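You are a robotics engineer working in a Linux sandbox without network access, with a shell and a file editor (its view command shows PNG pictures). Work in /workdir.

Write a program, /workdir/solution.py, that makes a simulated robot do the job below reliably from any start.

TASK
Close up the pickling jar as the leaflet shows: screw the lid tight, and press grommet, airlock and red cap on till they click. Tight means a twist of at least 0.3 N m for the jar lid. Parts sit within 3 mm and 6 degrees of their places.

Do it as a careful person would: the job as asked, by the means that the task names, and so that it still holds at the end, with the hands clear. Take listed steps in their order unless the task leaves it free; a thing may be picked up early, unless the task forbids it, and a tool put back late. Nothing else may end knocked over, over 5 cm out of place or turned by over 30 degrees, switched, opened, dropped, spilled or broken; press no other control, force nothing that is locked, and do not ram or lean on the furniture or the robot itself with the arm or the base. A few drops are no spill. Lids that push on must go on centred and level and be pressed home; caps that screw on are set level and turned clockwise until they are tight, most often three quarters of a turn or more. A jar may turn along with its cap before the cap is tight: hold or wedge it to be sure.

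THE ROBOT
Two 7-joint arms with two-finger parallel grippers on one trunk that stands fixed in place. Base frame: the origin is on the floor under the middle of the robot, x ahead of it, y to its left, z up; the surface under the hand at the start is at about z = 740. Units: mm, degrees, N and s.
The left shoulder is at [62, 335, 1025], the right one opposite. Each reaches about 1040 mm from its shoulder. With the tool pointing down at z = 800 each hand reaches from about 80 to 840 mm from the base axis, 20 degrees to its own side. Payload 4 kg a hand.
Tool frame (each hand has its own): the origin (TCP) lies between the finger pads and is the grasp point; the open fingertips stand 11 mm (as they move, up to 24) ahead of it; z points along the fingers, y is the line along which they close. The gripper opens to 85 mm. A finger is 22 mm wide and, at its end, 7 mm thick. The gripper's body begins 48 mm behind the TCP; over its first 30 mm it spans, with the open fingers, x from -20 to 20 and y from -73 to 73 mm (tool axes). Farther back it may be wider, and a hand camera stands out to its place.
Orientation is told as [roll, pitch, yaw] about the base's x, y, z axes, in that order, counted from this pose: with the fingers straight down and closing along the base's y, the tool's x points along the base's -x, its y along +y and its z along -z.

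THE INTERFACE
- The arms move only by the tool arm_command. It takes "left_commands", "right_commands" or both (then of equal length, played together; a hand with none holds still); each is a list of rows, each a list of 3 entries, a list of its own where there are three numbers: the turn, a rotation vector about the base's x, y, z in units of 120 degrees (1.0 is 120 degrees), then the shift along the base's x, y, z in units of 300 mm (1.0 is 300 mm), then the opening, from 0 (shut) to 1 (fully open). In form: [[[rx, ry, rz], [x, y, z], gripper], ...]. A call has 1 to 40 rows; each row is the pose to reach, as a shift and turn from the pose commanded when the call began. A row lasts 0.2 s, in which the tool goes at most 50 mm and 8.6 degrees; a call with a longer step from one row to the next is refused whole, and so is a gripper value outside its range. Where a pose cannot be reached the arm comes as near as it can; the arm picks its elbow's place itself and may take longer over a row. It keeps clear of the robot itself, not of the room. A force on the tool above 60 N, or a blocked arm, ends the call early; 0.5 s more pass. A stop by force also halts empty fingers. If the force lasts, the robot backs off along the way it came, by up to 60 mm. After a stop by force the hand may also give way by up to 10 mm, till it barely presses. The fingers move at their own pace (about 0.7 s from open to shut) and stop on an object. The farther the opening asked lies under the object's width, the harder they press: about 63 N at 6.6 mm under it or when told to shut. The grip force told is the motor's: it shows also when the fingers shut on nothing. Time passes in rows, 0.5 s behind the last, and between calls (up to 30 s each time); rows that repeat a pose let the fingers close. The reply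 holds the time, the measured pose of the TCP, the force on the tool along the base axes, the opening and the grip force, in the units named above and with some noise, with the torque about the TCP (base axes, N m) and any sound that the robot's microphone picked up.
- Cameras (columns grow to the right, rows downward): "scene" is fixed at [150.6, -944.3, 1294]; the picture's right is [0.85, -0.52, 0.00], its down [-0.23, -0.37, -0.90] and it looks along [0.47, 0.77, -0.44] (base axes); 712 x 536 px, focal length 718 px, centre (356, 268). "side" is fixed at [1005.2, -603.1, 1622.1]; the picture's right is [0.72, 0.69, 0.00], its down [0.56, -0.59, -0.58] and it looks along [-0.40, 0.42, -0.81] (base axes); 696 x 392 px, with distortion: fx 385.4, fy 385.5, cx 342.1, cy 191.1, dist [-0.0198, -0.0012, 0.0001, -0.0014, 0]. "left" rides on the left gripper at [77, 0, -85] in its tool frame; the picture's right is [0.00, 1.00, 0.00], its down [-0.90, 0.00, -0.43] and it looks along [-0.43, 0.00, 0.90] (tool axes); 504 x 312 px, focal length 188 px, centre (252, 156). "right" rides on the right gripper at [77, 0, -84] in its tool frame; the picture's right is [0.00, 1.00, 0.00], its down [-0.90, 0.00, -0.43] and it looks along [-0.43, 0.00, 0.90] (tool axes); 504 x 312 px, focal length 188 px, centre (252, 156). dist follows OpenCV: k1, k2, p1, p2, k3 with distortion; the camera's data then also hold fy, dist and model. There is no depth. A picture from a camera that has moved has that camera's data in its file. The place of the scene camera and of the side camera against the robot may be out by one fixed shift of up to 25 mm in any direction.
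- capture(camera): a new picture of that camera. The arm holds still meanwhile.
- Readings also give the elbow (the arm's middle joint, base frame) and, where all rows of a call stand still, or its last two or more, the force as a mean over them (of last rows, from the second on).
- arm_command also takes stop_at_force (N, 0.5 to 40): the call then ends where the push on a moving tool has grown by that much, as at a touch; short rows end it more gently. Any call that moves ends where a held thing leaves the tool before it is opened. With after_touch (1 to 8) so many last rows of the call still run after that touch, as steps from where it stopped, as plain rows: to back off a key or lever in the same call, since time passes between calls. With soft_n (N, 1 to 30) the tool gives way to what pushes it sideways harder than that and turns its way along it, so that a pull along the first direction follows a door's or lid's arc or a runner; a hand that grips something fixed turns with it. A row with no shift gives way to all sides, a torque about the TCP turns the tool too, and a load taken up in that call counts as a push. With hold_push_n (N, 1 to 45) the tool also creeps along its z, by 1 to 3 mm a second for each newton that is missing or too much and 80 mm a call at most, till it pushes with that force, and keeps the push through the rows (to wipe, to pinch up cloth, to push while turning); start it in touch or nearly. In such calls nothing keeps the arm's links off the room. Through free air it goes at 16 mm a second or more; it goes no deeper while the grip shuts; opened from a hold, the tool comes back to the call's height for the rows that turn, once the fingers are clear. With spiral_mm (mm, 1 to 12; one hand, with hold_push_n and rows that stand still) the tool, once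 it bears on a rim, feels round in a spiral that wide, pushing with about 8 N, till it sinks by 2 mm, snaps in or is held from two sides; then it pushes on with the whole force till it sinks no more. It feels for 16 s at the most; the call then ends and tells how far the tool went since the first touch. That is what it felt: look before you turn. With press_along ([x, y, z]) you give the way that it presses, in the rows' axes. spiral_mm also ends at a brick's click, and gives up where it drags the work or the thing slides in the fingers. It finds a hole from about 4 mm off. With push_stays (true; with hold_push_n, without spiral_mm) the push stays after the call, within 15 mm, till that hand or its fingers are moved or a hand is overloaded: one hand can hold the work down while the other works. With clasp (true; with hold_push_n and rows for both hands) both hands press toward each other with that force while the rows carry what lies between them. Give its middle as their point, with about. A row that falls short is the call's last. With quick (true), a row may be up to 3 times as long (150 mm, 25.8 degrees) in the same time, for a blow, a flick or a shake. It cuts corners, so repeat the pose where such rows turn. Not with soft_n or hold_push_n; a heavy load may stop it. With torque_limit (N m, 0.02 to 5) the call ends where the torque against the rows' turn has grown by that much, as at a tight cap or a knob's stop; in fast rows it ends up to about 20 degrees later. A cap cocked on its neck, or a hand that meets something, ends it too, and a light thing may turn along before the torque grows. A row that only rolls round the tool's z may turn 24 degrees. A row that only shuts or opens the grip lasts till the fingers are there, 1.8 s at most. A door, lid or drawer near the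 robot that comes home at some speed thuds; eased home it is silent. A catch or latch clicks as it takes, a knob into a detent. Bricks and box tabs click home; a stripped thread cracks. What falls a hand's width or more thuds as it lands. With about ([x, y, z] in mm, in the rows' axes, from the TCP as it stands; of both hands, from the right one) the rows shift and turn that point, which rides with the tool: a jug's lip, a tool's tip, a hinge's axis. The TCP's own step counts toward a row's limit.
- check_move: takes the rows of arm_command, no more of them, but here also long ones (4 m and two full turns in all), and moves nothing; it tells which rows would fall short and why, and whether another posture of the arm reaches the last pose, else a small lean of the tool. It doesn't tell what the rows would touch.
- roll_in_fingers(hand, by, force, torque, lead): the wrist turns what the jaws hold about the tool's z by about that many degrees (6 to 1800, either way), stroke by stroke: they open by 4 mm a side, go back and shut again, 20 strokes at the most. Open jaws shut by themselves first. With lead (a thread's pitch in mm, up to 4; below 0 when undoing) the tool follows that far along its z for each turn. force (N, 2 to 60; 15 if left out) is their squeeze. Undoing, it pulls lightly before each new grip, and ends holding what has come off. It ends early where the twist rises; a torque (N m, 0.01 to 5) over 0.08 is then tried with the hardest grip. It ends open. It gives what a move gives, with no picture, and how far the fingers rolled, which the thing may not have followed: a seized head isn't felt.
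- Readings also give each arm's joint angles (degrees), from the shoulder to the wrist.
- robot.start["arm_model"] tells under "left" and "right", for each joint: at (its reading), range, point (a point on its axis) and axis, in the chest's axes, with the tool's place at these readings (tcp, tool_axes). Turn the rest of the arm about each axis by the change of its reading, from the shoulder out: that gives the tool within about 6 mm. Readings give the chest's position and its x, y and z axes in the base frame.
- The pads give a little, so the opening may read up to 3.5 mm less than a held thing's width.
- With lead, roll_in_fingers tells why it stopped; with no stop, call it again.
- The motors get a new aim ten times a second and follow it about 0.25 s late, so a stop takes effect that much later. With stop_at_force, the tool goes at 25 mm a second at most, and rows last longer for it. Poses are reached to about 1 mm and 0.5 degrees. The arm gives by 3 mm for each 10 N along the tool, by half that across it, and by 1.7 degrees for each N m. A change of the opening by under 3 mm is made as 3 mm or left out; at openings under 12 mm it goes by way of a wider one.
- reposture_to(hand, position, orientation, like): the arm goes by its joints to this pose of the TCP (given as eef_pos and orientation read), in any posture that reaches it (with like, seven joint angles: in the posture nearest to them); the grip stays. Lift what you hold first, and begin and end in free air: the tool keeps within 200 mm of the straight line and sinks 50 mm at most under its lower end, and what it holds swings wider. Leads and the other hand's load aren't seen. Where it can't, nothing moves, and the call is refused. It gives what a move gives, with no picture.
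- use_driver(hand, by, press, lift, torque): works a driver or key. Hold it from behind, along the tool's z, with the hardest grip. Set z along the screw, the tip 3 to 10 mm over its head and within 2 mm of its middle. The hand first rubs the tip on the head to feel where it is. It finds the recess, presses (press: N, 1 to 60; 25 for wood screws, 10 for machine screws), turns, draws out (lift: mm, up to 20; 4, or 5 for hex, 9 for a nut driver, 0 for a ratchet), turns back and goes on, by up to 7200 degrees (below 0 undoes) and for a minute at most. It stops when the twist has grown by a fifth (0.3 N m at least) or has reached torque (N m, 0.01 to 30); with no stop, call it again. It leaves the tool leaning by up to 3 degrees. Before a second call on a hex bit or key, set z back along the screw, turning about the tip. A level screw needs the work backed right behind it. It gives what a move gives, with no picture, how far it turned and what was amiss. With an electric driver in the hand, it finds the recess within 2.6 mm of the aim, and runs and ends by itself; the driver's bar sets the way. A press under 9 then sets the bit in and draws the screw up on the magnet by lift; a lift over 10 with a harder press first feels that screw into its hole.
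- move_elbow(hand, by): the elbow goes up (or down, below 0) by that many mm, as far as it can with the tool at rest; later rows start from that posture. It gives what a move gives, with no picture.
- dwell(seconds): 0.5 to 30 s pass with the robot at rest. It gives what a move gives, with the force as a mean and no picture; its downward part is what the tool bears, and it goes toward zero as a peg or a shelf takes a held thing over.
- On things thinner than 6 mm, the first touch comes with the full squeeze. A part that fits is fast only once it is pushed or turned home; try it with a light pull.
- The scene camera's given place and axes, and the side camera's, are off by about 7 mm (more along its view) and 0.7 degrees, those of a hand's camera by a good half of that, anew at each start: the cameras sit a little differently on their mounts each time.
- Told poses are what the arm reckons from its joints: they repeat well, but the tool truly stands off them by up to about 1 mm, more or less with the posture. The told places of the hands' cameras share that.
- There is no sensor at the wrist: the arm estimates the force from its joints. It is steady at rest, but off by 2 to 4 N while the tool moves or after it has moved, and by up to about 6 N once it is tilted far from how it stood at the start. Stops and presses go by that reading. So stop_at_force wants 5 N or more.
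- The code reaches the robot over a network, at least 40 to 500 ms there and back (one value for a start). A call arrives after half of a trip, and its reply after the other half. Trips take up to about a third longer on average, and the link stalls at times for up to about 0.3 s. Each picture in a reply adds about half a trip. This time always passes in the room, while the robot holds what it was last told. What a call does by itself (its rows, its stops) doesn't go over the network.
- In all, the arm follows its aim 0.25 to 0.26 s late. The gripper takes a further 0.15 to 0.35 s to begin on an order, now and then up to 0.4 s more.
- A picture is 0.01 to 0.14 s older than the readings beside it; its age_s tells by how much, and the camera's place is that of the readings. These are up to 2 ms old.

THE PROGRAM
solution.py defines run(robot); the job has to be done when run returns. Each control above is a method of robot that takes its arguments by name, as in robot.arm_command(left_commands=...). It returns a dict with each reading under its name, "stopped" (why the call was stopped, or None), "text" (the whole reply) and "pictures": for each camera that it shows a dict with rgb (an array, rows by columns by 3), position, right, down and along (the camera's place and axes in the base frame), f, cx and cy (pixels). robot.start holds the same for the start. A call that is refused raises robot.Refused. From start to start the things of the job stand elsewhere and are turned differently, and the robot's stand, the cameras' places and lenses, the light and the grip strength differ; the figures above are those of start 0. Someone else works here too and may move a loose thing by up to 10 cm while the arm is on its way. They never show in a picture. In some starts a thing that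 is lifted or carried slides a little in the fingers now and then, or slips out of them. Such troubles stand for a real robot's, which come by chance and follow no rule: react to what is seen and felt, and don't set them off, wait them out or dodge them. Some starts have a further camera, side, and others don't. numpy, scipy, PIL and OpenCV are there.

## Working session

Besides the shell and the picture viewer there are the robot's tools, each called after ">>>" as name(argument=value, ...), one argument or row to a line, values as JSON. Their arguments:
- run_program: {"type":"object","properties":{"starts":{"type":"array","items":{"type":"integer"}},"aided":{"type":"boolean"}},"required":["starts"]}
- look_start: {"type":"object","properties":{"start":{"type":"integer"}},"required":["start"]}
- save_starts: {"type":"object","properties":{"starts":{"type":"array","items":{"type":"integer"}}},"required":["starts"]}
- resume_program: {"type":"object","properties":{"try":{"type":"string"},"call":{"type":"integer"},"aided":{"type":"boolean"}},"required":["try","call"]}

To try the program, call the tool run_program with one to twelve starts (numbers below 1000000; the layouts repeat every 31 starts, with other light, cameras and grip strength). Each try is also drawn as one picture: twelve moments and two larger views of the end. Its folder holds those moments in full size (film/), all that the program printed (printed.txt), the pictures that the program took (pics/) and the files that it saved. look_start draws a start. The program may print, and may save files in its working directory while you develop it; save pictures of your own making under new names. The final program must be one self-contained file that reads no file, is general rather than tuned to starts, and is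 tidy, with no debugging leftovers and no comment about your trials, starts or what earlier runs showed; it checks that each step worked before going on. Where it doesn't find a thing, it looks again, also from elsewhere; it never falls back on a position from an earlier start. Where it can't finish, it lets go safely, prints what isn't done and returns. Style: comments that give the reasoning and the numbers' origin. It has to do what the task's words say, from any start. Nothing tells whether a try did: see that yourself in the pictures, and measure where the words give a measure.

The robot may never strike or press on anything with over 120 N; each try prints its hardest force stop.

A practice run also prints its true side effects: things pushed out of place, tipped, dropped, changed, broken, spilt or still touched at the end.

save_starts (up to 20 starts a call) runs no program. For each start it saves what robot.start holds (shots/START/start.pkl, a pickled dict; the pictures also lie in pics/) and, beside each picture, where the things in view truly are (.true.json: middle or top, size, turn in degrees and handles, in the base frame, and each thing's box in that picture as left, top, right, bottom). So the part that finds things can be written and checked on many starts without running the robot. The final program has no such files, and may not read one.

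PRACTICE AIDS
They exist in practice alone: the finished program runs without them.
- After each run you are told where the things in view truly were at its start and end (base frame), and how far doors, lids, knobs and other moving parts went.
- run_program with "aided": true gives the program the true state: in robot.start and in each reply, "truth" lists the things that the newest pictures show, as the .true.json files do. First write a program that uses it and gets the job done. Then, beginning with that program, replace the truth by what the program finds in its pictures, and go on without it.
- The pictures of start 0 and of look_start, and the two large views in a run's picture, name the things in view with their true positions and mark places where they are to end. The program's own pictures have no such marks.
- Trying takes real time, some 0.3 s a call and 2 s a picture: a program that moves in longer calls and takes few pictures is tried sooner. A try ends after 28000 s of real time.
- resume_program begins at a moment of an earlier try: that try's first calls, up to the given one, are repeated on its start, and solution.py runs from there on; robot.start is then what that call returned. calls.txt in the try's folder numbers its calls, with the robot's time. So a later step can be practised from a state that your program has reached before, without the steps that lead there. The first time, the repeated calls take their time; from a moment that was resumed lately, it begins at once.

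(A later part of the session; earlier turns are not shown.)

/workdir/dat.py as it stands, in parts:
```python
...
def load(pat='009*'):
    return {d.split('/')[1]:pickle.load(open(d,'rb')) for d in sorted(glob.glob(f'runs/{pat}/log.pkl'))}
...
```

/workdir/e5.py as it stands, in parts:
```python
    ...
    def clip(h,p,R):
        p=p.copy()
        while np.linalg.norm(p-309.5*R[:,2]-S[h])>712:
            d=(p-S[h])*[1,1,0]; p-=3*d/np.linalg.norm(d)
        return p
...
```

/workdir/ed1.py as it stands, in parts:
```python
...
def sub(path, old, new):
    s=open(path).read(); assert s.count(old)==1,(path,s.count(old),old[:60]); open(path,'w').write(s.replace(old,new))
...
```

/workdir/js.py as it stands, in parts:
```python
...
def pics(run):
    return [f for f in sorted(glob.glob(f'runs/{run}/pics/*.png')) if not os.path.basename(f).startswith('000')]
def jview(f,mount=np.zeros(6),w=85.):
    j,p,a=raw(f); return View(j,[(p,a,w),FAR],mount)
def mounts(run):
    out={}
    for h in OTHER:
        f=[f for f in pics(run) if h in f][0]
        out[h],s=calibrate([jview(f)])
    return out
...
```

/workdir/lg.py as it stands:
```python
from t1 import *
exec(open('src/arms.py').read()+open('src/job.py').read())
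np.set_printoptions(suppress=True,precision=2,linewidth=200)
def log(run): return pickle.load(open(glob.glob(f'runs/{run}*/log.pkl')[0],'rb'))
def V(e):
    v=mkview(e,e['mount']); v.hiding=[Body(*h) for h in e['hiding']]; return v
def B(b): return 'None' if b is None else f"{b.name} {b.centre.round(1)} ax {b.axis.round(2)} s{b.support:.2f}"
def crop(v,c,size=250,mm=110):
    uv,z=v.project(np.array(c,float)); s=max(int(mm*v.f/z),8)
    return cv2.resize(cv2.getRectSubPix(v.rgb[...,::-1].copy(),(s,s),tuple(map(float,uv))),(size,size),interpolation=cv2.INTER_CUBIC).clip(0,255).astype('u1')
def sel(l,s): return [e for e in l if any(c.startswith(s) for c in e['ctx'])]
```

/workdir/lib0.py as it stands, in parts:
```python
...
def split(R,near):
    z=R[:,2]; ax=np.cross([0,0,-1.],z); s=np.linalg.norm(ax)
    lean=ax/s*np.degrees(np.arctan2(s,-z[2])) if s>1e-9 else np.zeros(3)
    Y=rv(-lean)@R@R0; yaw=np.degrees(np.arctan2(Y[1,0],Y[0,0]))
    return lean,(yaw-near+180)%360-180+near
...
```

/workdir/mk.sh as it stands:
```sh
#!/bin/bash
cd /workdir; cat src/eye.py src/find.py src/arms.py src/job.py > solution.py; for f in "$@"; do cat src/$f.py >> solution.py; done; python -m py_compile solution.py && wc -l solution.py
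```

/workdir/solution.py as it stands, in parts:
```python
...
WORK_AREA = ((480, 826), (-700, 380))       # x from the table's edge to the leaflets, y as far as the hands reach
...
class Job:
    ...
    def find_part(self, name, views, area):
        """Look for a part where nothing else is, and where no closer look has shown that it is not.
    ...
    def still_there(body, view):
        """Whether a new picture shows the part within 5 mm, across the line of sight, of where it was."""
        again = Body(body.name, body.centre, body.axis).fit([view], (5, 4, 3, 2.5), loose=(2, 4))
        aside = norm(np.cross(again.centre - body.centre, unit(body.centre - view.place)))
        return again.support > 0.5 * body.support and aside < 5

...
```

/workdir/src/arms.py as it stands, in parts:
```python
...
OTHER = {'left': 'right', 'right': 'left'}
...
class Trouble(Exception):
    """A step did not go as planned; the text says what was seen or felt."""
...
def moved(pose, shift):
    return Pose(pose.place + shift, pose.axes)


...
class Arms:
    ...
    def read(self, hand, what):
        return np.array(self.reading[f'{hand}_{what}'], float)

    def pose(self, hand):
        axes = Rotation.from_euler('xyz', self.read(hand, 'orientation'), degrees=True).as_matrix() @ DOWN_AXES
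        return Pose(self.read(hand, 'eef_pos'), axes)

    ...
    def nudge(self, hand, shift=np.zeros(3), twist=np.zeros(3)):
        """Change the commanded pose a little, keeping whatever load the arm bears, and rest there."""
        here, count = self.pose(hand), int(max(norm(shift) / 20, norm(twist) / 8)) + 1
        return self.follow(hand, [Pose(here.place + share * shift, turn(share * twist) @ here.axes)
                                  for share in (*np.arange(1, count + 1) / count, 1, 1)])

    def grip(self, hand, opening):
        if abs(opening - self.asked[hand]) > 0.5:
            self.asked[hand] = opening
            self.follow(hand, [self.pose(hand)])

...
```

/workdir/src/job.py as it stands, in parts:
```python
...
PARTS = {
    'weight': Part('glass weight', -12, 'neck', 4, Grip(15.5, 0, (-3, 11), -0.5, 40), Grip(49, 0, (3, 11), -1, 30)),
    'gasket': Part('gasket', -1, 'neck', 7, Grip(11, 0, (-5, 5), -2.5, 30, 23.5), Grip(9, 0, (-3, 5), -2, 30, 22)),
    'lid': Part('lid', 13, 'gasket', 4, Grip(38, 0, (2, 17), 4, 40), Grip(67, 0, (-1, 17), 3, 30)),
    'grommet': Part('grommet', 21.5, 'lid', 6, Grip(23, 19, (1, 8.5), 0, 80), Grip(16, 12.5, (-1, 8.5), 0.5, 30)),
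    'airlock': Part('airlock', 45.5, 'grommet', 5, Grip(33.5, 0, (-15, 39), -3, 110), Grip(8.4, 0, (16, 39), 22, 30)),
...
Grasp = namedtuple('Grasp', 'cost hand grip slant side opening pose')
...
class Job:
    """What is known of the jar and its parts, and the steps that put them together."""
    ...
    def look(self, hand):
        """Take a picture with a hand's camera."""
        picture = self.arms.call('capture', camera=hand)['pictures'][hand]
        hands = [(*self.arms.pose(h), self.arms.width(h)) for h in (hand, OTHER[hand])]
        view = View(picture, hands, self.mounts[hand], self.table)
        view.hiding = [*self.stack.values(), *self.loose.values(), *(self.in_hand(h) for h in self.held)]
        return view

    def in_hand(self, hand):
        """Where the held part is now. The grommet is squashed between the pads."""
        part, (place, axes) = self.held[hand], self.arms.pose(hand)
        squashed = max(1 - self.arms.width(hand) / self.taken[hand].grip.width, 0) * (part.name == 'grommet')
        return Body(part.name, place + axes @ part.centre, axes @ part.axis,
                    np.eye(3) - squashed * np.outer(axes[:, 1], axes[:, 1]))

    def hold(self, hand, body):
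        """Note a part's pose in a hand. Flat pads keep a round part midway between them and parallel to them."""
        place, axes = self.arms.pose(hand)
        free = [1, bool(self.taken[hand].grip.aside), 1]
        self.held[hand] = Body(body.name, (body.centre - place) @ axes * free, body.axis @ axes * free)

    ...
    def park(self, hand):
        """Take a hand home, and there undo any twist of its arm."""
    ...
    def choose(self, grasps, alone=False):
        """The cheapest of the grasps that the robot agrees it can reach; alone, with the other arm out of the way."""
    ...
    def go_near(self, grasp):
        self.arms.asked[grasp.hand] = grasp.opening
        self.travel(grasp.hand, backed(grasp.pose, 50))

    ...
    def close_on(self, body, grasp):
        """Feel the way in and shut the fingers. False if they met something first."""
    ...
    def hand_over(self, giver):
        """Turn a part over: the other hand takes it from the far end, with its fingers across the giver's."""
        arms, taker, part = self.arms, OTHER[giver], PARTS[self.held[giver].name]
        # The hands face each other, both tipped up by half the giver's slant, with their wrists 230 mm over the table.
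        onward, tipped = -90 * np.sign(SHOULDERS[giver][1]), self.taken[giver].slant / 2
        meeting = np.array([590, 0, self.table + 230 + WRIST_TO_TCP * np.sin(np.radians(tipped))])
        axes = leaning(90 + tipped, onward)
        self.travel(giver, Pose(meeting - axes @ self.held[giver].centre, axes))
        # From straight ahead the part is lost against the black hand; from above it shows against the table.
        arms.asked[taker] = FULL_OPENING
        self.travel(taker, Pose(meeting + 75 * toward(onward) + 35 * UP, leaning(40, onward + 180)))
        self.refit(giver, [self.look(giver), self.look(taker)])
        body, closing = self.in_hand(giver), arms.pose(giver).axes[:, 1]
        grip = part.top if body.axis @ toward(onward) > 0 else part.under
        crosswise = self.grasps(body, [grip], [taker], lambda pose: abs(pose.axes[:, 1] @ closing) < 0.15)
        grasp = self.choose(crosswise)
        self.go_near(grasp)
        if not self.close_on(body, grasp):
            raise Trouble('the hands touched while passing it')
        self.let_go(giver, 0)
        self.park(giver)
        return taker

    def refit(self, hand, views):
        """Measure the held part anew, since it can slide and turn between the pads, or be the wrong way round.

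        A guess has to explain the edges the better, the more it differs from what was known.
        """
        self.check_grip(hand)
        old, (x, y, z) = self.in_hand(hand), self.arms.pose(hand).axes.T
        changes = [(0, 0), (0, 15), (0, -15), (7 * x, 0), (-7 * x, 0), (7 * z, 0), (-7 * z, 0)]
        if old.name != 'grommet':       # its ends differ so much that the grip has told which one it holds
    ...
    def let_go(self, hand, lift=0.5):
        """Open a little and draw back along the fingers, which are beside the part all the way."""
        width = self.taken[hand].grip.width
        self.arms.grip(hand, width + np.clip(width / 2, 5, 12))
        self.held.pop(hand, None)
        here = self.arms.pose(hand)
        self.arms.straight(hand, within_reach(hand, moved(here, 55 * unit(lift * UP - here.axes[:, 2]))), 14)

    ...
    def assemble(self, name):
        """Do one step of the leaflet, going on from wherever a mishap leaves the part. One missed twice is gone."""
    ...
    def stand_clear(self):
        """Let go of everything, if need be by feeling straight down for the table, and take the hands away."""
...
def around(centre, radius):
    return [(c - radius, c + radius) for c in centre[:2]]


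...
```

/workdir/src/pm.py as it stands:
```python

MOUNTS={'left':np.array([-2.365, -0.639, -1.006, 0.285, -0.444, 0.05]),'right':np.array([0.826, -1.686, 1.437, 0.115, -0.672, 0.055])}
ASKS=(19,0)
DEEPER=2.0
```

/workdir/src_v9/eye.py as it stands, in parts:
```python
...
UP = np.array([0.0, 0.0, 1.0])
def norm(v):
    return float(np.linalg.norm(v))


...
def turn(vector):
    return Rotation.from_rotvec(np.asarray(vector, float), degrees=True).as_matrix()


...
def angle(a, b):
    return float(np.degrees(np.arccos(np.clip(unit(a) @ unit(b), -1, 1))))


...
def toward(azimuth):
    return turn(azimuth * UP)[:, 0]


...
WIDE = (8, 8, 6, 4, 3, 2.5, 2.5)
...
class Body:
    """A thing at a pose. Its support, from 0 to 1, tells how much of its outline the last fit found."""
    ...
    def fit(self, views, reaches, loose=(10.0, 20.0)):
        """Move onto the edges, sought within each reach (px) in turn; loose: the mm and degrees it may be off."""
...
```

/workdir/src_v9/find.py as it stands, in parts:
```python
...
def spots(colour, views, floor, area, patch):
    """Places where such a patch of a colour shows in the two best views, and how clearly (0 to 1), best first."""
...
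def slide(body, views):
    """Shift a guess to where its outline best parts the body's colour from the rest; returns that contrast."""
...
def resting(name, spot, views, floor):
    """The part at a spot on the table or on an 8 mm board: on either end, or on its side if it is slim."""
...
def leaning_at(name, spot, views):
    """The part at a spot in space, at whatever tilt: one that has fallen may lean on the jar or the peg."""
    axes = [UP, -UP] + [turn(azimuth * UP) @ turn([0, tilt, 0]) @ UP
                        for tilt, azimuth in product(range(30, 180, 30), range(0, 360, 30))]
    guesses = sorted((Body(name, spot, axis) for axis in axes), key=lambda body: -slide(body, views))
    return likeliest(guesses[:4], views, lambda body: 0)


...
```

```bash
cd /workdir && cat > ed41.py <<'E'
from ed1 import *
sub('src/job.py','''        self.refit(giver, [self.look(giver), self.look(taker)])
        body, closing''','''        depth = self.held[giver].centre[2]
        self.refit(giver, [self.look(giver), self.look(taker)])
        body, closing''')
sub('src/job.py','''        grasp = self.choose(crosswise)
        self.go_near(grasp)
        if not self.close_on(body, grasp):
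            raise Trouble('the hands touched while passing it')
        self.let_go(giver, 0)
        self.park(giver)
        return taker
''','''        grasp = self.choose(crosswise)
        # A part that has slid outward tips easily, but leaves room to reach deeper; 2 mm suit every part's shape.
        slid = np.clip(self.held[giver].centre[2] - depth, 0, 2)
        grasp = grasp._replace(pose=moved(grasp.pose, -slid * toward(onward)))
        self.go_near(grasp)
        if not self.close_on(body, grasp):
            raise Trouble('the hands touched while passing it')
        # Even the soft grommet pushes back with 5 N between four fingers, unless it is tipping out of the taker's.
        arms.nudge(taker)
        if arms.read(taker, 'grip_force') < 3:
            self.let_go(taker, 0)
            raise Trouble('the other hand gets no firm hold on it')
        self.let_go(giver, 0)
        self.park(giver)
        return taker
''')
E
python ed41.py; cat > src/probe.py <<'E'


def run(robot):
    job = Job(robot); a = job.arms
    job.mounts = MOUNTS
    job.rim = np.array([699.5, -199.7, 854.4])
    job.stack = {'neck': Body('neck', job.rim - 11.5 * UP), **{n: Body(n, job.rim + PARTS[n].seat * UP) for n in ('weight', 'gasket')}, 'lid': Body('lid', [699.5, -199.7, 859.5])}
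    job.loose = {'cup': Body('cup', [601, -184, 756]), 'airlock': Body('airlock', [547, -301, 757], [0.2, -1, 0]), 'cap': Body('cap', [746, -576, 746])}
    job.vacated = [Body('weight', [626, 193, 751]), Body('gasket', [795, -100, 745]), Body('lid', [592, -33, 764]), Body('grommet', [639, -548, 748], -UP)]
    a.asked = {'left': 37, 'right': 12.5}
    job.taken['right'] = Grasp(0, 'right', PARTS['grommet'].under, 10, None, 30, None)
    job.held['right'] = Body('grommet', [-3.8, 0, 29.3], [-0.21, 0, 0.98])
    body = job.in_hand('right')
    job.taken['left'] = Grasp(0, 'left', PARTS['grommet'].top, 30, None, 37, a.pose('left'))
    a.grip('left', 19); job.hold('left', body); a.nudge('left')
    print(a.read('left', 'grip_force'))
    job.let_go('left', 0)
    job.look('left'); job.look('right')
    print(job.assemble('grommet'))
    job.stand_clear()
E
./mk.sh pm probe dev
```

```text
1838 solution.py
```

>>> resume_program(
  try="031_start449120",
  call=152,
)

```text
start 449120: the program ran to its end; ended at 732 s after 259 calls; force stops 0; side effects: none; picture: runs/035_start449120/film.png
truly, at the start (base frame, mm): glass weight middle [626.0, 193.0, 751.0], turned 14.0 degrees; jar gasket middle [795.0, -100.0, 745.0], turned -123.0 degrees; float cup middle [601.0, -184.0, 756.0], turned -147.0 degrees; jar lid middle [592.0, -33.0, 764.0], turned -76.0 degrees; grommet middle [639.0, -548.0, 748.0], turned 138.0 degrees; airlock middle [547.0, -301.0, 757.0], turned -168.0 degrees; airlock cap middle [746.0, -576.0, 746.0], turned 39.0 degrees; airlock board middle [684.0, -414.0, 757.0], turned -94.0 degrees; spout middle [576.0, -725.0, 801.0], turned -90.0 degrees; lid board middle [681.0, 45.0, 744.0], turned -77.0 degrees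; carbon cartridge middle [685.0, -695.0, 785.0], turned -90.0 degrees; pickling jar middle [700.0, -200.0, 797.0], turned -90.0 degrees
truly, at the end (base frame, mm): glass weight middle [699.0, -201.0, 843.0], turned -8.0 degrees; float cup middle [601.0, -184.0, 756.0], turned -147.0 degrees; jar lid middle [700.0, -200.0, 860.0], turned -90.0 degrees; grommet middle [700.0, -200.0, 877.0], turned 70.0 degrees; airlock middle [547.0, -301.0, 757.0], turned -168.0 degrees; airlock cap middle [746.0, -576.0, 746.0], turned 39.0 degrees; airlock board middle [684.0, -414.0, 757.0], turned -94.0 degrees; spout middle [576.0, -725.0, 801.0], turned -90.0 degrees; pickling jar middle [700.0, -200.0, 797.0], turned -94.0 degrees; carbon cartridge middle [685.0, -695.0, 785.0], turned -90.0 degrees
0.9
grommet: it does not click
grommet: it does not go in
True
```

```bash
cd /workdir && cp final_v9.py solution.py; grep -v '   \. ' runs/035_start449120/dbg.txt | cut -c1-170
```

```text
330s #6 ===== grommet
330s #6 -- put_down right
356s #16 located right 2 grommet [590.7,-31.9,748.5] tilt 6.3 sup 0.39 
356s #17 grasp right cost 4.0 slant 10 lean 13 twist -15 open 37 w 23
367s #22 take True w 20.1 f 2.4 [-2.3,-0.0,26.2]
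376s #26 line_up lid rim [699.7,-198.7,854.9] true None side [-0.1,0.3,0.7] sup 0.53 0.55
376s #26 refit 2 grommet [661.5,-220.2,912.1] tilt 1.4 sup 0.40 tool [-0.5,-0.0,24.0] 8.5
380s #29 line_up lid rim [699.7,-198.5,855.1] true None side [-0.1,0.3,0.7] sup 0.59 0.55
380s #29 refit 2 grommet [699.0,-198.5,894.8] tilt 1.2 sup 0.37 tool [-0.8,-0.0,24.6] 7.4
390s #37 line_up lid rim [699.7,-198.6,854.9] true None side [-0.1,0.3,0.7] sup 0.57 0.52
390s #37 refit 2 grommet [659.6,-219.9,910.2] tilt 1.0 sup 0.32 tool [-0.9,-0.0,24.5] 6.4
393s #40 line_up lid rim [699.7,-198.6,855.2] true None side [-0.2,0.3,0.7] sup 0.62 0.54
393s #40 refit 2 grommet [700.2,-198.2,896.4] tilt 1.3 sup 0.39 tool [-0.5,-0.0,24.0] 7.6
403s #48 line_up lid rim [699.6,-198.5,854.9] true None side [-0.1,0.3,0.7] sup 0.58 0.53
403s #48 refit 2 grommet [660.1,-219.9,910.4] tilt 0.5 sup 0.37 tool [-0.6,-0.0,23.7] 8.1
406s #51 line_up lid rim [699.6,-198.5,855.2] true None side [-0.2,0.3,0.7] sup 0.63 0.55
406s #51 refit 2 grommet [699.5,-198.5,895.5] tilt 2.3 sup 0.45 tool [-0.8,-0.0,24.2] 10.5
416s #59 line_up lid rim [699.6,-198.4,854.9] true None side [-0.2,0.3,0.7] sup 0.64 0.54
416s #59 refit 2 grommet [659.2,-219.1,911.3] tilt 1.3 sup 0.44 tool [-0.5,-0.0,23.4] 11.8
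419s #62 line_up lid rim [699.6,-198.4,855.1] true None side [-0.2,0.3,0.6] sup 0.66 0.56
419s #62 refit 2 grommet [699.9,-198.5,895.8] tilt 1.0 sup 0.44 tool [-0.7,-0.0,23.7] 12.7
426s #66 set_in grommet gap 5.2 F [4.4,0.3,8.5]
429s #70 line_up lid rim [698.9,-198.5,855.4] true None side [-0.5,0.0,0.6] sup 0.54 0.51
429s #70 inspect True grommet [701.9,-197.2,876.0] tilt 1.1 sup 0.68 off [3.0,1.4,-0.9]
429s #70 -- press_on
456s #89 pressed 0 of 1
459s #91 -- press_on
485s #110 pressed 0 of 1
487s #114 line_up lid rim [699.1,-198.6,855.2] true None side [-0.6,-0.2,0.7] sup 0.61 0.50
487s #114 inspect True lid [699.1,-198.6,860.3] tilt 0.0 sup 0.61 off [-0.0,-0.0,-16.4]
487s #114 -- lift_off
490s #116 grasp right cost 7.6 slant 10 lean 10 twist 3 open 37 w 23
498s #122 take True w 21.9 f 16.0 [-2.3,-0.0,29.7]
503s #126 line_up lid rim [699.6,-198.4,854.8] true None side [-0.2,0.2,0.7] sup 0.57 0.54
503s #126 refit 2 grommet [662.7,-218.1,920.0] tilt 2.8 sup 0.60 tool [2.8,-0.0,20.9] 7.3
505s #129 line_up lid rim [699.7,-198.4,855.0] true None side [-0.2,0.1,0.7] sup 0.60 0.55
505s #129 refit 2 grommet [699.3,-198.5,894.7] tilt 0.1 sup 0.46 tool [2.5,-0.0,21.4] 7.5
515s #137 line_up lid rim [699.6,-198.6,854.6] true None side [-0.3,0.1,0.6] sup 0.57 0.54
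515s #137 refit 2 grommet [660.1,-219.7,910.9] tilt 1.7 sup 0.59 tool [2.6,-0.0,20.7] 9.0
518s #140 line_up lid rim [699.5,-198.6,855.1] true None side [-0.3,0.0,0.8] sup 0.62 0.55
518s #140 refit 2 grommet [699.0,-198.6,894.4] tilt 2.2 sup 0.47 tool [2.0,-0.0,21.4] 11.0
528s #148 line_up lid rim [699.6,-198.4,854.7] true None side [-0.2,0.2,0.7] sup 0.59 0.52
528s #148 refit 2 grommet [660.2,-219.0,911.6] tilt 3.3 sup 0.57 tool [2.6,-0.0,20.8] 7.6
530s #151 line_up lid rim [699.6,-198.5,855.1] true None side [-0.3,0.1,0.7] sup 0.62 0.53
530s #151 refit 2 grommet [699.7,-199.1,894.7] tilt 0.4 sup 0.42 tool [2.2,-0.0,21.4] 7.8
540s #159 line_up lid rim [699.6,-198.4,854.7] true None side [-0.2,0.2,0.6] sup 0.61 0.54
540s #159 refit 2 grommet [659.8,-218.8,911.5] tilt 1.1 sup 0.60 tool [2.6,-0.0,19.8] 8.6
543s #162 line_up lid rim [699.6,-198.3,855.0] true None side [-0.2,0.2,0.6] sup 0.64 0.56
543s #162 refit 2 grommet [699.2,-198.9,894.4] tilt 0.2 sup 0.41 tool [2.1,-0.0,20.5] 8.8
553s #170 line_up lid rim [699.6,-198.3,854.8] true None side [-0.2,0.3,0.7] sup 0.57 0.53
553s #170 refit 2 grommet [660.2,-218.5,911.3] tilt 0.8 sup 0.61 tool [2.6,-0.0,19.3] 9.4
556s #173 line_up lid rim [699.6,-198.2,855.1] true None side [-0.2,0.2,0.7] sup 0.64 0.53
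556s #173 refit 2 grommet [699.5,-198.9,894.7] tilt 0.3 sup 0.41 tool [2.2,-0.0,19.9] 9.8
566s #181 line_up lid rim [699.4,-198.4,854.7] true None side [-0.4,0.1,0.6] sup 0.59 0.52
566s #181 refit 2 grommet [659.8,-219.7,910.4] tilt 1.5 sup 0.58 tool [2.3,-0.0,19.8] 8.0
569s #184 line_up lid rim [699.4,-198.4,855.2] true None side [-0.3,0.0,0.7] sup 0.64 0.58
569s #184 refit 2 grommet [698.6,-198.0,894.7] tilt 3.2 sup 0.46 tool [2.1,-0.0,20.0] 11.5
577s #189 TROUBLE in set_in it does not go in 
577s #189 -- put_down right
600s #199 located right 2 grommet [586.3,-33.3,753.1] tilt 152.7 sup 0.46 
600s #200 grasp right cost 6.2 slant 10 lean 36 twist 16 open 30 w 16
611s #205 take True w 13.3 f 4.4 [-3.0,0.0,25.9]
611s #205 -- hand_over
621s #209 refit 2 grommet [590.2,2.1,994.0] tilt 99.0 sup 0.39 tool [-5.6,0.0,28.1] 166.0
621s #210 grasp left cost 5.6 slant 30 lean 98 twist 65 open 37 w 23
634s #214 take True w 20.1 f 4.8 [-6.3,0.0,24.3]
656s #219 -- untwist right
668s #223 line_up lid rim [700.1,-198.8,855.6] true None side [0.0,0.0,0.0] sup 0.82 0.04
668s #223 refit 2 grommet [666.9,-170.7,911.6] tilt 1.5 sup 0.53 tool [-3.7,0.0,24.5] 31.4
672s #226 line_up lid rim [700.2,-199.0,854.9] true None side [0.0,0.0,0.0] sup 0.77 0.02
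672s #226 refit 2 grommet [699.2,-198.6,895.4] tilt 5.7 sup 0.47 tool [-4.8,0.0,24.4] 37.3
674s #229 line_up lid rim [700.2,-199.0,854.6] true None side [0.0,0.0,0.0] sup 0.78 0.02
674s #229 refit 2 grommet [701.1,-199.1,896.6] tilt 4.4 sup 0.54 tool [-3.8,0.0,24.6] 32.8
677s #232 line_up lid rim [700.2,-199.0,854.6] true None side [0.0,0.0,0.0] sup 0.79 0.01
677s #232 refit 2 grommet [700.0,-199.7,894.9] tilt 2.7 sup 0.54 tool [-3.8,0.0,24.9] 30.3
683s #236 set_in grommet gap 3.2 F [1.4,1.8,4.0]
686s #240 line_up lid rim [700.3,-199.4,855.4] true None side [0.0,0.0,0.0] sup 0.65 0.02
686s #240 inspect True grommet [700.5,-199.4,879.5] tilt 0.8 sup 0.66 off [0.2,0.0,2.6]
686s #240 -- press_on
718s #254 HEARD snap F [-1.6,-0.3,31.2]
720s #255 pressed 1 of 1
732s #259 cpu 17
```

```bash
cd /workdir && cat > ho3.py <<'E'
from lg import *
l=log('035_start449120')
for i,e in enumerate(l[:30]): print(i,e['tag'],e['ctx'][-1:],e['cam'])
g=lambda im:(255*(im/255.)**.55).astype('u1')
C=[(0,[589,0,996]),(1,[589,0,996]),(2,[591,-32,749]),(3,[591,-32,749]),(4,[591,-32,749]),(5,[661,-220,912]),(6,[661,-220,912]),(7,[699,-198.5,895]),(8,[699,-198.5,895]),(21,[700,-199,880]),(22,[700,-199,880]),(23,[700,-199,880])]
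ims=[]
for i,c in C:
    im=g(crop(V(l[i]),c,300,60)); cv2.putText(im,f"{i} {l[i]['cam']}",(3,18),0,.6,(0,255,255),2); ims.append(im)
cv2.imwrite('v/a.png',np.vstack([np.hstack(ims[i:i+6]) for i in (0,6)]))
E
python ho3.py; sed -n 1,32p runs/035_start449120/dbg.txt | cut -c1-170 | sed 's/ q \[.*\]//'
```

```text
0  330s [] left
1  330s [] right
2 assemble grommet 352s ['locate grommet right'] right
3 assemble grommet 356s ['locate grommet right'] right
4 assemble grommet 362s ['take grommet'] right
5 assemble grommet 376s ['set_in grommet right'] right
6 assemble grommet 376s ['set_in grommet right'] left
7 assemble grommet 380s ['set_in grommet right'] right
8 assemble grommet 380s ['set_in grommet right'] left
9 assemble grommet 390s ['set_in grommet right'] right
10 assemble grommet 390s ['set_in grommet right'] left
11 assemble grommet 393s ['set_in grommet right'] right
12 assemble grommet 393s ['set_in grommet right'] left
13 assemble grommet 403s ['set_in grommet right'] right
14 assemble grommet 403s ['set_in grommet right'] left
15 assemble grommet 406s ['set_in grommet right'] right
16 assemble grommet 406s ['set_in grommet right'] left
17 assemble grommet 416s ['set_in grommet right'] right
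18 assemble grommet 416s ['set_in grommet right'] left
19 assemble grommet 419s ['set_in grommet right'] right
20 assemble grommet 419s ['set_in grommet right'] left
21 assemble grommet 429s ['inspect grommet right'] right
22 assemble grommet 429s ['inspect grommet right'] left
23 assemble grommet 487s ['inspect grommet right'] right
24 assemble grommet 487s ['inspect grommet right'] left
25 assemble grommet 490s ['lift_off grommet'] left
26 lift_off grommet 493s ['take grommet'] right
27 assemble grommet 503s ['set_in grommet right'] right
28 assemble grommet 503s ['set_in grommet right'] left
29 assemble grommet 505s ['set_in grommet right'] right
325s #1   . l 1 [581.5,28.3,992.2] [97.5,-4.0,-150.5] F [3.8,3.1,2.5] Tz -0.59 w 18.4 2.3 
327s #2   . l 3 [581.5,28.5,992.3] [97.5,-4.0,-150.5] F [3.7,4.1,2.7] Tz -0.59 w 18.0 0.9 
328s #3   . l 1 [581.8,28.1,992.2] [97.5,-4.0,-150.5] F [4.5,1.8,3.1] Tz -0.55 w 34.9 0.0 
330s #4   . l 5 [554.0,75.4,985.0] [97.5,-4.0,-150.5] F [4.1,2.4,2.1] Tz -0.77 w 34.9 0.2 
330s #6 ===== grommet
330s #6 -- put_down right
335s #7   . l 21 [390.2,435.5,980.5] [-0.2,15.3,-179.7] F [1.3,-1.1,0.9] Tz -0.01 w 34.9 0.1 
341s #8   . r 24 [590.1,-34.2,817.3] [-0.3,11.9,-150.4] F [2.9,0.4,0.7] Tz 0.09 w 13.3 3.2 
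344s #9   . r 11 [590.1,-33.0,781.6] [0.2,12.2,-150.2] F [3.0,-1.5,-1.0] Tz 0.11 w 13.3 3.6 {'stopped': 'stopped in row 11 (right hand): the for
345s #10   . r 2 [590.5,-34.8,780.2] [0.3,12.4,-150.2] F [1.3,0.6,3.3] Tz 0.17 w 12.8 2.5 
346s #11   . r 1 [589.2,-35.0,776.7] [-0.2,12.2,-150.4] F [2.1,0.6,-0.4] Tz 0.22 w 23.6 0.1 
348s #12   . r 5 [583.2,-39.6,831.8] [-0.2,12.2,-150.4] F [1.9,0.5,-0.3] Tz -0.15 w 23.6 0.1 
352s #13   . r 9 [603.6,-176.5,834.2] [0.2,10.2,-150.2] F [1.1,1.0,0.2] Tz 0.02 w 84.8 0.0 
356s #15   . r 12 [475.1,48.9,833.7] [0.0,9.5,-150.3] F [1.8,-0.2,1.4] Tz 0.12 w 84.8 0.0 
356s #16 located right 2 grommet [590.7,-31.9,748.5] tilt 6.3 sup 0.39 
356s #17 grasp right cost 4.0 slant 10 lean 13 twist -15 open 37 w 23
362s #18   . r 9 [581.6,-43.0,822.6] [-6.4,11.2,-166.4] F [2.0,0.6,0.5] Tz 0.02 w 37.2 0.2 
363s #20   . r 2 [582.9,-41.8,813.2] [-6.9,10.3,-166.0] F [2.0,1.2,2.3] Tz 0.12 w 37.2 0.0 
366s #21   . r 9 [589.1,-35.9,773.9] [-6.8,10.1,-166.4] F [1.7,-0.2,2.2] Tz 0.28 w 37.2 0.1 
367s #22   . r 1 [589.2,-35.8,774.4] [-6.8,10.2,-166.5] F [1.4,-0.5,1.8] Tz 0.14 w 20.1 2.4 
367s #22 take True w 20.1 f 2.4 [-2.3,-0.0,26.2]
370s #23   . r 12 [658.3,-222.1,935.8] [-0.4,9.9,-151.7] F [2.8,1.6,0.0] Tz 0.15 w 20.1 2.9 
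376s #24   . l 23 [645.4,-106.7,850.5] [-1.6,84.9,118.3] F [3.2,1.9,3.4] Tz -0.53 w 85.2 0.1 
376s #26 line_up lid rim [699.7,-198.7,854.9] true None side [-0.1,0.3,0.7] sup 0.53 0.55
376s #26 refit 2 grommet [661.5,-220.2,912.1] tilt 1.4 sup 0.40 tool [-0.5,-0.0,24.0] 8.5
380s #27   . r 7 [696.4,-199.7,919.2] [0.3,8.5,-152.0] F [0.1,1.2,0.2] Tz 0.15 w 23.1 20.4 
380s #29 line_up lid rim [699.7,-198.5,855.1] true None side [-0.1,0.3,0.7] sup 0.59 0.55
380s #29 refit 2 grommet [699.0,-198.5,894.8] tilt 1.2 sup 0.37 tool [-0.8,-0.0,24.6] 7.4
382s #30   . r 2 [697.5,-200.7,914.8] [0.0,7.4,-152.0] F [1.2,0.9,0.2] Tz 0.09 w 23.1 20.4 
383s #31   . r 2 [697.7,-199.0,915.3] [-0.1,7.4,-152.0] F [0.6,-0.9,-1.4] Tz 0.08 w 23.1 20.1 
385s #32   . r 7 [698.1,-199.7,907.7] [0.0,7.4,-152.0] F [0.8,1.2,2.1] Tz 0.13 w 23.1 20.4 {'stopped': 'stopped in row 7 (right hand): the force
386s #33   . r 4 [698.0,-199.7,907.6] [0.2,7.7,-152.1] F [1.4,1.5,2.2] Tz 0.14 w 23.1 20.6 {'stopped': 'stopped in row 4 (right hand): the force
```

View /workdir/v/a.png

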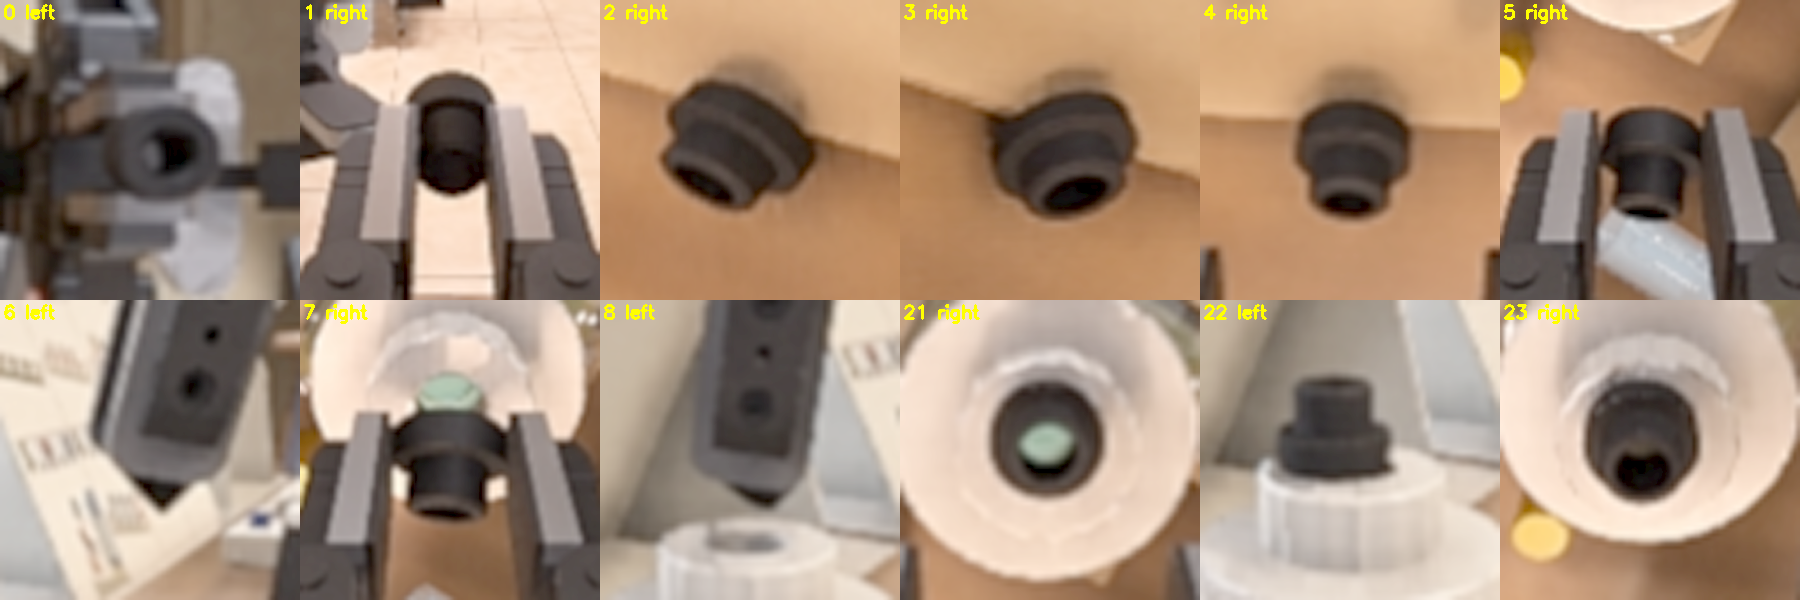

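```bash
cd /workdir && cat > gf1.py <<'E'
# in-hand grommet: support of the known way up against the flipped one, on all logged refits
from lg import *
import sys,os,re
from multiprocessing import Pool
def one(run):
    l=pickle.load(open(f'runs/{run}/log.pkl','rb')); out=[]
    for a,b in zip(l,l[1:]):
        if not a['ctx'] or a['ctx']!=b['ctx'] or a['cam']==b['cam'] or not a['ctx'][-1].startswith(('set_in grommet','hand_over')) or 'grommet' not in a['ctx'][0]: continue
        if not all(np.allclose(a[h][0],b[h][0]) for h in OTHER): continue
        hs=[h for h in a['hiding'] if h[0]=='grommet' and h[1][2]>870]
        if not hs: continue
        old=Body(*hs[-1]); x,y,z=a[a['cam']][1].T; vs=[V(a),V(b)]
        ch=[(0,0),(0,15),(0,-15),(7*x,0),(-7*x,0),(7*z,0),(-7*z,0)]
        merit=lambda body: body.support-0.008*norm(body.centre-old.centre)-min(0.003*angle(body.axis,old.axis),0.1)
        same=max((Body('grommet',old.centre+s,turn(t*y)@old.axis,old.squash).fit(vs,WIDE,loose=(4,6)) for s,t in ch),key=merit)
        fl=[Body('grommet',old.centre,turn(t*y)@old.axis,old.squash).fit(vs,WIDE,loose=(4,6)) for t in(180,150,210)]
        out.append((run,a['tag'].split()[-1],a['ctx'][-1][:6],round(same.support,2),[round(f.support,2) for f in fl],round(max(map(merit,fl))-merit(same),2),round(merit(fl[0])-merit(same),2)))
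    return out
if __name__=='__main__':
    runs=[os.path.basename(os.path.dirname(p)) for p in sorted(glob.glob('runs/0[23][0-9]_*/log.pkl')+glob.glob('runs/01[89]_*/log.pkl'))]
    with Pool(2) as p: R=sum(p.map(one,runs),[])
    good=[r for r in R if not(r[0].startswith('035') and int(r[1][:-1])<600)]
    print(len(good),'right way up; largest gains of the flip:'); [print(*r) for r in sorted(good,key=lambda r:-r[5])[:8]]
    print('wrong way up:'); [print(*r) for r in R if r not in good]
E
time OMP_NUM_THREADS=1 OPENBLAS_NUM_THREADS=1 python gf1.py
cat > gf2.py <<'E'
from lg import *
l=log('035_start449120'); vs=[V(l[2]),V(l[3])]; c=np.array([591,-32,750.])
print('resting',B(resting('grommet',c,vs,739.4)))
print('leaning',B(leaning_at('grommet',c+3*UP,vs)))
for h in range(15,60,12): print(h,[(p.round().tolist(),round(s,2)) for p,s in spots('grommet',vs,739.4,around(c,40),(0,11,25,h))[:2]])
axes=[turn(az*UP)@turn([0,t,0])@UP for t,az in product(range(30,180,30),range(0,360,30))]
fs=[]
for ax in axes:
    b=Body('grommet',c+3*UP,ax); s=slide(b,vs); fs.append((s,b.fit(vs,(7,7,5,4,3,2.5))))
for rank,(s,b) in sorted(enumerate(sorted(fs,key=lambda p:-p[0])),key=lambda p:-p[1][1].support)[:6]: print(rank,round(s,2),B(b))
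E
python gf2.py
```

```text
96 right way up; largest gains of the flip:
030_start203116 386s set_in 0.48 [0.58, 0.56, 0.3] -0.0 -0.0
035_start449120 677s set_in 0.54 [0.6, 0.46, 0.46] -0.05 -0.05
034_start449120 384s set_in 0.55 [0.59, 0.52, 0.46] -0.06 -0.06
034_start449120 371s set_in 0.56 [0.59, 0.5, 0.49] -0.08 -0.08
034_start449120 358s set_in 0.56 [0.58, 0.52, 0.45] -0.09 -0.09
035_start449120 672s set_in 0.59 [0.59, 0.45, 0.45] -0.09 -0.09
022_start840457 308s set_in 0.52 [0.54, 0.52, 0.27] -0.1 -0.1
034_start449120 400s set_in 0.56 [0.55, 0.5, 0.49] -0.11 -0.11
wrong way up:
035_start449120 376s set_in 0.4 [0.29, 0.35, 0.53] 0.01 -0.23
035_start449120 380s set_in 0.44 [0.22, 0.36, 0.59] 0.03 -0.34
035_start449120 390s set_in 0.37 [0.29, 0.3, 0.52] 0.02 -0.22
035_start449120 393s set_in 0.4 [0.22, 0.38, 0.56] 0.03 -0.3
035_start449120 403s set_in 0.41 [0.33, 0.29, 0.52] -0.02 -0.21
035_start449120 406s set_in 0.49 [0.25, 0.38, 0.55] -0.06 -0.36
035_start449120 416s set_in 0.44 [0.37, 0.39, 0.53] -0.03 -0.2
035_start449120 419s set_in 0.46 [0.32, 0.45, 0.54] -0.05 -0.26
035_start449120 503s set_in 0.64 [0.66, 0.49, 0.47] -0.07 -0.07
035_start449120 505s set_in 0.52 [0.59, 0.37, 0.4] -0.05 -0.05
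035_start449120 515s set_in 0.67 [0.65, 0.48, 0.46] -0.15 -0.15
035_start449120 518s set_in 0.49 [0.55, 0.39, 0.43] -0.07 -0.07
035_start449120 528s set_in 0.66 [0.62, 0.47, 0.53] -0.16 -0.16
035_start449120 530s set_in 0.51 [0.53, 0.39, 0.4] -0.11 -0.11
035_start449120 540s set_in 0.68 [0.67, 0.46, 0.47] -0.12 -0.12
035_start449120 543s set_in 0.48 [0.56, 0.47, 0.43] -0.03 -0.03
035_start449120 553s set_in 0.66 [0.61, 0.47, 0.45] -0.17 -0.17
035_start449120 556s set_in 0.47 [0.57, 0.48, 0.43] -0.02 -0.02
035_start449120 566s set_in 0.64 [0.6, 0.45, 0.45] -0.16 -0.16
035_start449120 569s set_in 0.56 [0.52, 0.52, 0.44] -0.15 -0.15
resting grommet [590.7 -32.  748.5] ax [ 0.02 -0.11  0.99] s0.40
leaning grommet [590.7 -32.2 748.5] ax [ 0.03 -0.12  0.99] s0.39
15 [([591.0, -32.0, 754.0], 0.95)]
27 [([589.0, -28.0, 766.0], 0.47)]
39 [([581.0, -16.0, 778.0], 0.4), ([601.0, -48.0, 778.0], 0.39)]
51 [([607.0, -54.0, 790.0], 0.32), ([577.0, -8.0, 790.0], 0.31)]
45 1.4 grommet [589.6 -32.1 754. ] ax [ 0.65  0.15 -0.74] s0.47
17 1.53 grommet [589.5 -32.1 754. ] ax [ 0.65  0.16 -0.75] s0.47
54 1.32 grommet [589.5 -32.1 754. ] ax [ 0.65  0.16 -0.74] s0.47
51 1.36 grommet [589.5 -32.1 754. ] ax [ 0.65  0.17 -0.74] s0.47
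27 1.47 grommet [589.5 -32.1 754. ] ax [ 0.65  0.17 -0.75] s0.47
15 1.55 grommet [589.4 -32.2 754.1] ax [ 0.6   0.19 -0.78] s0.43
real	0m18.346s
user	0m28.370s
sys	0m1.352s
```

```bash
cd /workdir && cat > ed42.py <<'E'
from ed1 import *
sub('src/job.py','''        # Even the soft grommet pushes back with 5 N between four fingers, unless it is tipping out of the taker's.
        arms.nudge(taker)
        if arms.read(taker, 'grip_force') < 3:
''','''        # At rest both hands squeeze about alike, unless the part is tipping out from between the taker's pads.
        arms.nudge(taker)
        if arms.read(taker, 'grip_force') < 0.4 * arms.read(giver, 'grip_force'):
''')
E
python ed42.py; for p in weight gasket lid grommet airlock cup cap; do echo -n "$p: "; grep -h "located .* $p " runs/02[0-9]_*/dbg.txt runs/030_*/dbg.txt | grep -o 'sup [0-9.]*' | cut -c5- | sort -n | tr '\n' ' ' | awk '{print NF, "lowest", $1,$2,$3,$4,$5,$6, "median", $(int(NF/2))}'; done; grep -h -A12 -- '-- hand_over' runs/01[5689]_*/dbg.txt | grep 'take True\|hand_over\|refit' | cut -c1-120 | head -50
```

```text
weight: 41 lowest 0.53 0.56 0.60 0.60 0.61 0.61 median 0.67
gasket: 44 lowest 0.43 0.50 0.50 0.51 0.53 0.54 median 0.60
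lid: 38 lowest 0.45 0.50 0.54 0.55 0.56 0.57 median 0.63
grommet: 36 lowest 0.41 0.48 0.50 0.51 0.54 0.55 median 0.62
airlock: 37 lowest 0.36 0.44 0.46 0.48 0.48 0.48 median 0.54
cup: 37 lowest 0.39 0.40 0.48 0.51 0.56 0.57 median 0.65
cap: 38 lowest 0.57 0.58 0.63 0.63 0.63 0.64 median 0.70
65s #26 -- hand_over
76s #30 refit 2 gasket [590.1,0.6,996.8] tilt 83.8 sup 0.50/274 ERR [0.1,0.6,-0.2] ttilt 85 tool [-1.2,0.0,21.2] 11.2
88s #35 take True w 38.1 f 3.5 [-2.0,0.0,21.8]
136s #55 -- hand_over
148s #59 refit 2 cap [590.3,0.1,995.9] tilt 86.7 sup 0.68/96 ERR [0.3,1.1,-0.1] ttilt 87 tool [-2.1,0.0,20.5] 8.3
162s #64 take True w 40.0 f 42.7 [-2.3,-0.0,20.3]
277s #117 -- hand_over
280s #118 TROUBLE in hand_over a move of the right hand ended early (stopped in row 10 (right hand): the held thing left
322s #140 -- hand_over
324s #141 TROUBLE in hand_over a move of the left hand ended early (stopped in row 5 (left hand): the held thing left th
365s #163 -- hand_over
376s #167 refit 2 gasket [590.1,0.4,998.6] tilt 88.1 sup 0.30/288 ERR [0.1,0.4,-0.4] ttilt 88 tool [1.0,-0.0,23.7] 177.0
389s #172 take True w 37.8 f 3.7 [-1.6,-0.0,20.8]
62s #26 -- hand_over
72s #30 refit 2 lid [590.5,0.3,995.2] tilt 86.0 sup 0.43/202 ERR [-0.5,0.3,-0.8] ttilt 85 tool [-2.3,0.0,29.2] 9.3
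84s #35 take True w 66.9 f 60.3 [-3.1,-0.0,21.4]
127s #54 -- hand_over
138s #58 refit 2 cup [590.6,-0.5,995.7] tilt 81.4 sup 0.51/69 ERR [-8.4,126.5,239.7] ttilt 0 tool [-3.0,0.0,31.4] 13.4
151s #63 take True w 20.0 f 17.9 [-2.3,-0.0,30.7]
61s #26 -- hand_over
73s #30 refit 2 cap [589.8,-1.2,995.6] tilt 85.5 sup 0.66/96 ERR [-0.2,0.8,-0.4] ttilt 85 tool [-1.8,0.0,20.3] 9.5
85s #35 take True w 40.3 f 49.2 [-1.7,-0.0,20.2]
130s #54 -- hand_over
142s #58 refit 2 weight [590.5,-0.5,1049.7] tilt 68.9 sup 0.57/106 ERR [0.5,-0.5,0.7] ttilt 75 tool [-6.5,-0.0,25.9] 35.
304s #156 -- hand_over
316s #160 refit 2 grommet [590.3,0.1,995.6] tilt 98.8 sup 0.62/42 ERR [0.3,1.1,-1.4] ttilt 96 tool [-2.7,-0.0,27.4] 166.
329s #165 take True w 19.6 f 3.5 [-4.8,0.0,26.4]
243s #131 -- hand_over
244s #132 TROUBLE in hand_over a move of the right hand ended early (stopped in row 5 (right hand): the held thing left 
281s #148 -- hand_over
292s #152 refit 2 grommet [589.9,0.6,996.3] tilt 99.4 sup 0.71/42 ERR [-1.1,-0.4,-0.7] ttilt 95 tool [-1.9,-0.0,26.4] 16
304s #157 take True w 20.5 f 6.9 [-2.7,0.0,26.0]
159s #80 -- hand_over
170s #84 TROUBLE in refit it slipped out of the fingers 
212s #106 -- hand_over
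223s #110 TROUBLE in refit it slipped out of the fingers 
268s #133 -- hand_over
278s #137 TROUBLE in refit it slipped out of the fingers 
320s #159 -- hand_over
331s #163 refit 2 gasket [590.2,-1.7,994.6] tilt 95.5 sup 0.29/286 ERR [0.2,-0.7,-0.4] ttilt 96 tool [-1.0,-0.0,24.3] 16
67s #26 -- hand_over
78s #30 refit 2 gasket [590.2,0.8,996.9] tilt 83.9 sup 0.49/232 ERR [0.2,0.8,-0.1] ttilt 85 tool [-1.4,-23.6,23.4] 11.2
92s #35 take True w 6.7 f 41.8 [-1.7,-21.1,23.2]
137s #54 -- hand_over
150s #58 refit 2 cap [590.0,-0.0,995.6] tilt 86.8 sup 0.69/97 ERR [0.0,1.0,-0.4] ttilt 87 tool [-1.5,0.0,21.4] 8.2
163s #63 take True w 40.3 f 42.2 [-1.5,0.0,20.9]
408s #177 -- hand_over
419s #181 refit 2 gasket [588.5,-3.6,994.9] tilt 94.8 sup 0.51/225 ERR [-0.5,0.4,-0.1] ttilt 95 tool [-1.3,-21.9,21.2] 1
433s #186 take True w 9.9 f 42.8 [-3.0,-23.6,24.0]
879s #409 -- hand_over
```

```bash
cd /workdir && cat > lc3.py <<'E'
from capk import *
def B(b): return 'None' if b is None else f"{b.name} {b.centre.round(1)} ax {b.axis.round(2)} s{b.support:.2f}"
def test(run,y,c,groups,prep=False):
    M=mounts(run)
    def W(n):
        f=glob.glob(f'runs/{run}/pics/{n:03d}_*.png')[0]; return jview(f,M['left' if 'left' in f else 'right'])
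    j=Job.__new__(Job); j.rim=np.array([700,y,855.]); j.table=740; j.stack={'neck':Body('neck',j.rim-11.5*UP)}; j.loose={}; j.mistaken=[]
    if prep:
        S=[W(int(os.path.basename(f)[:3])) for f in pics(run)[2:6]]
        for n in('airlock','cup','cap'):
            b=j.find_part(n,S,WORK_AREA)
            if b: j.loose[n]=b
    for g in groups:
        V=[W(n) for n in g]
        for v in V: v.hiding=list(j.loose.values())
        f=j.find_part('grommet',V,around(np.array(c),40))
        print(run,g,B(f),f and [j.still_there(f,v) for v in V])
test('031_start918596',-150,[530,-420,748.],[(189,191),(191,194),(194,196),(196,198),(198,200),(205,207)])
test('027_start622510',-150,[547,-317,750.],[(206,208),(283,285),(283,285,287)],True)
E
python lc3.py; ./mk.sh; awk 'length>120' solution.py | wc -l; python -m pyflakes solution.py 2>/dev/null; diff final_v9.py solution.py
```

```text
031_start918596 (189, 191) grommet [ 530.6 -421.1  747.7] ax [-0.11 -0.23  0.97] s0.45 [True, True]
031_start918596 (191, 194) grommet [ 530.7 -420.2  746.7] ax [-0.07 -0.16  0.99] s0.50 [True, True]
031_start918596 (194, 196) grommet [ 530.7 -420.   746.8] ax [-0.05 -0.15  0.99] s0.52 [True, True]
031_start918596 (196, 198) grommet [ 530.6 -420.   746.7] ax [-0.04 -0.15  0.99] s0.52 [True, True]
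031_start918596 (198, 200) grommet [ 530.6 -420.1  746.6] ax [-0.06 -0.17  0.98] s0.50 [True, True]
031_start918596 (205, 207) grommet [ 530.7 -420.1  746.7] ax [-0.08 -0.16  0.98] s0.49 [True, True]
027_start622510 (206, 208) grommet [ 546.7 -318.4  750.2] ax [-0.97  0.02  0.24] s0.36 [True, True]
027_start622510 (283, 285) grommet [ 546.4 -318.5  749.8] ax [-0.97  0.04  0.24] s0.35 [True, True]
027_start622510 (283, 285, 287) grommet [ 546.2 -318.6  749.9] ax [-0.96  0.06  0.26] s0.41 [True, True, True]
1737 solution.py
0
975c975,978
<         """Look at a loose part from two sides. Pictures from before somebody moved it are dropped."""
---
>         """Look at a loose part from two sides. Pictures from before somebody moved it are dropped.
> 
>         One picture leaves its distance 5 mm or more in doubt, so it is the fit to all that has to show in each.
>         """
984,994c987,995
<             view = self.look(hand)
<             views.append(view)
<             if not self.still_there(body, view):
<                 views, body = [view], self.find_part(name, [view], around(body.centre, 140))
<             elif len(views) > 1:
<                 body = self.find_part(name, views, around(body.centre, 40))
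<             if not body:
<                 self.mistaken.append(self.loose.pop(name))
<                 raise Trouble('it is not where it was seen')
<             self.loose[name] = body
<             if len(views) > 2 or len(views) == 2 and (name != 'cup' or abs(open_end(body, views)) > 0.05):
---
>             views.append(self.look(hand))
>             found = self.find_part(name, views, around(body.centre, 40)) if len(views) > 1 else body
>             if not found or not all(self.still_there(found, view) for view in views):
>                 views = views[-1:]
>                 found = self.find_part(name, views, around(body.centre, 140))
>             if not found:
>                 break
>             self.loose[name] = found
>             if len(views) > 2 or len(views) == 2 and (name != 'cup' or abs(open_end(found, views)) > 0.05):
996c997,998
<         raise Trouble('it does not show twice in the same place')
---
>         self.mistaken.append(self.loose.pop(name))
>         raise Trouble('it does not show again where it was seen')
1308a1311
>         depth = self.held[giver].centre[2]
1313a1317,1319
>         # A part that has slid outward tips easily, but leaves room to reach deeper; 2 mm suit every part's shape.
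>         slid = np.clip(self.held[giver].centre[2] - depth, 0, 2)
>         grasp = grasp._replace(pose=moved(grasp.pose, -slid * toward(onward)))
1316a1323,1327
>         # At rest both hands squeeze about alike, unless the part is tipping out from between the taker's pads.
>         arms.nudge(taker)
>         if arms.read(taker, 'grip_force') < 0.4 * arms.read(giver, 'grip_force'):
>             self.let_go(taker, 0)
>             raise Trouble('the other hand gets no firm hold on it')
```

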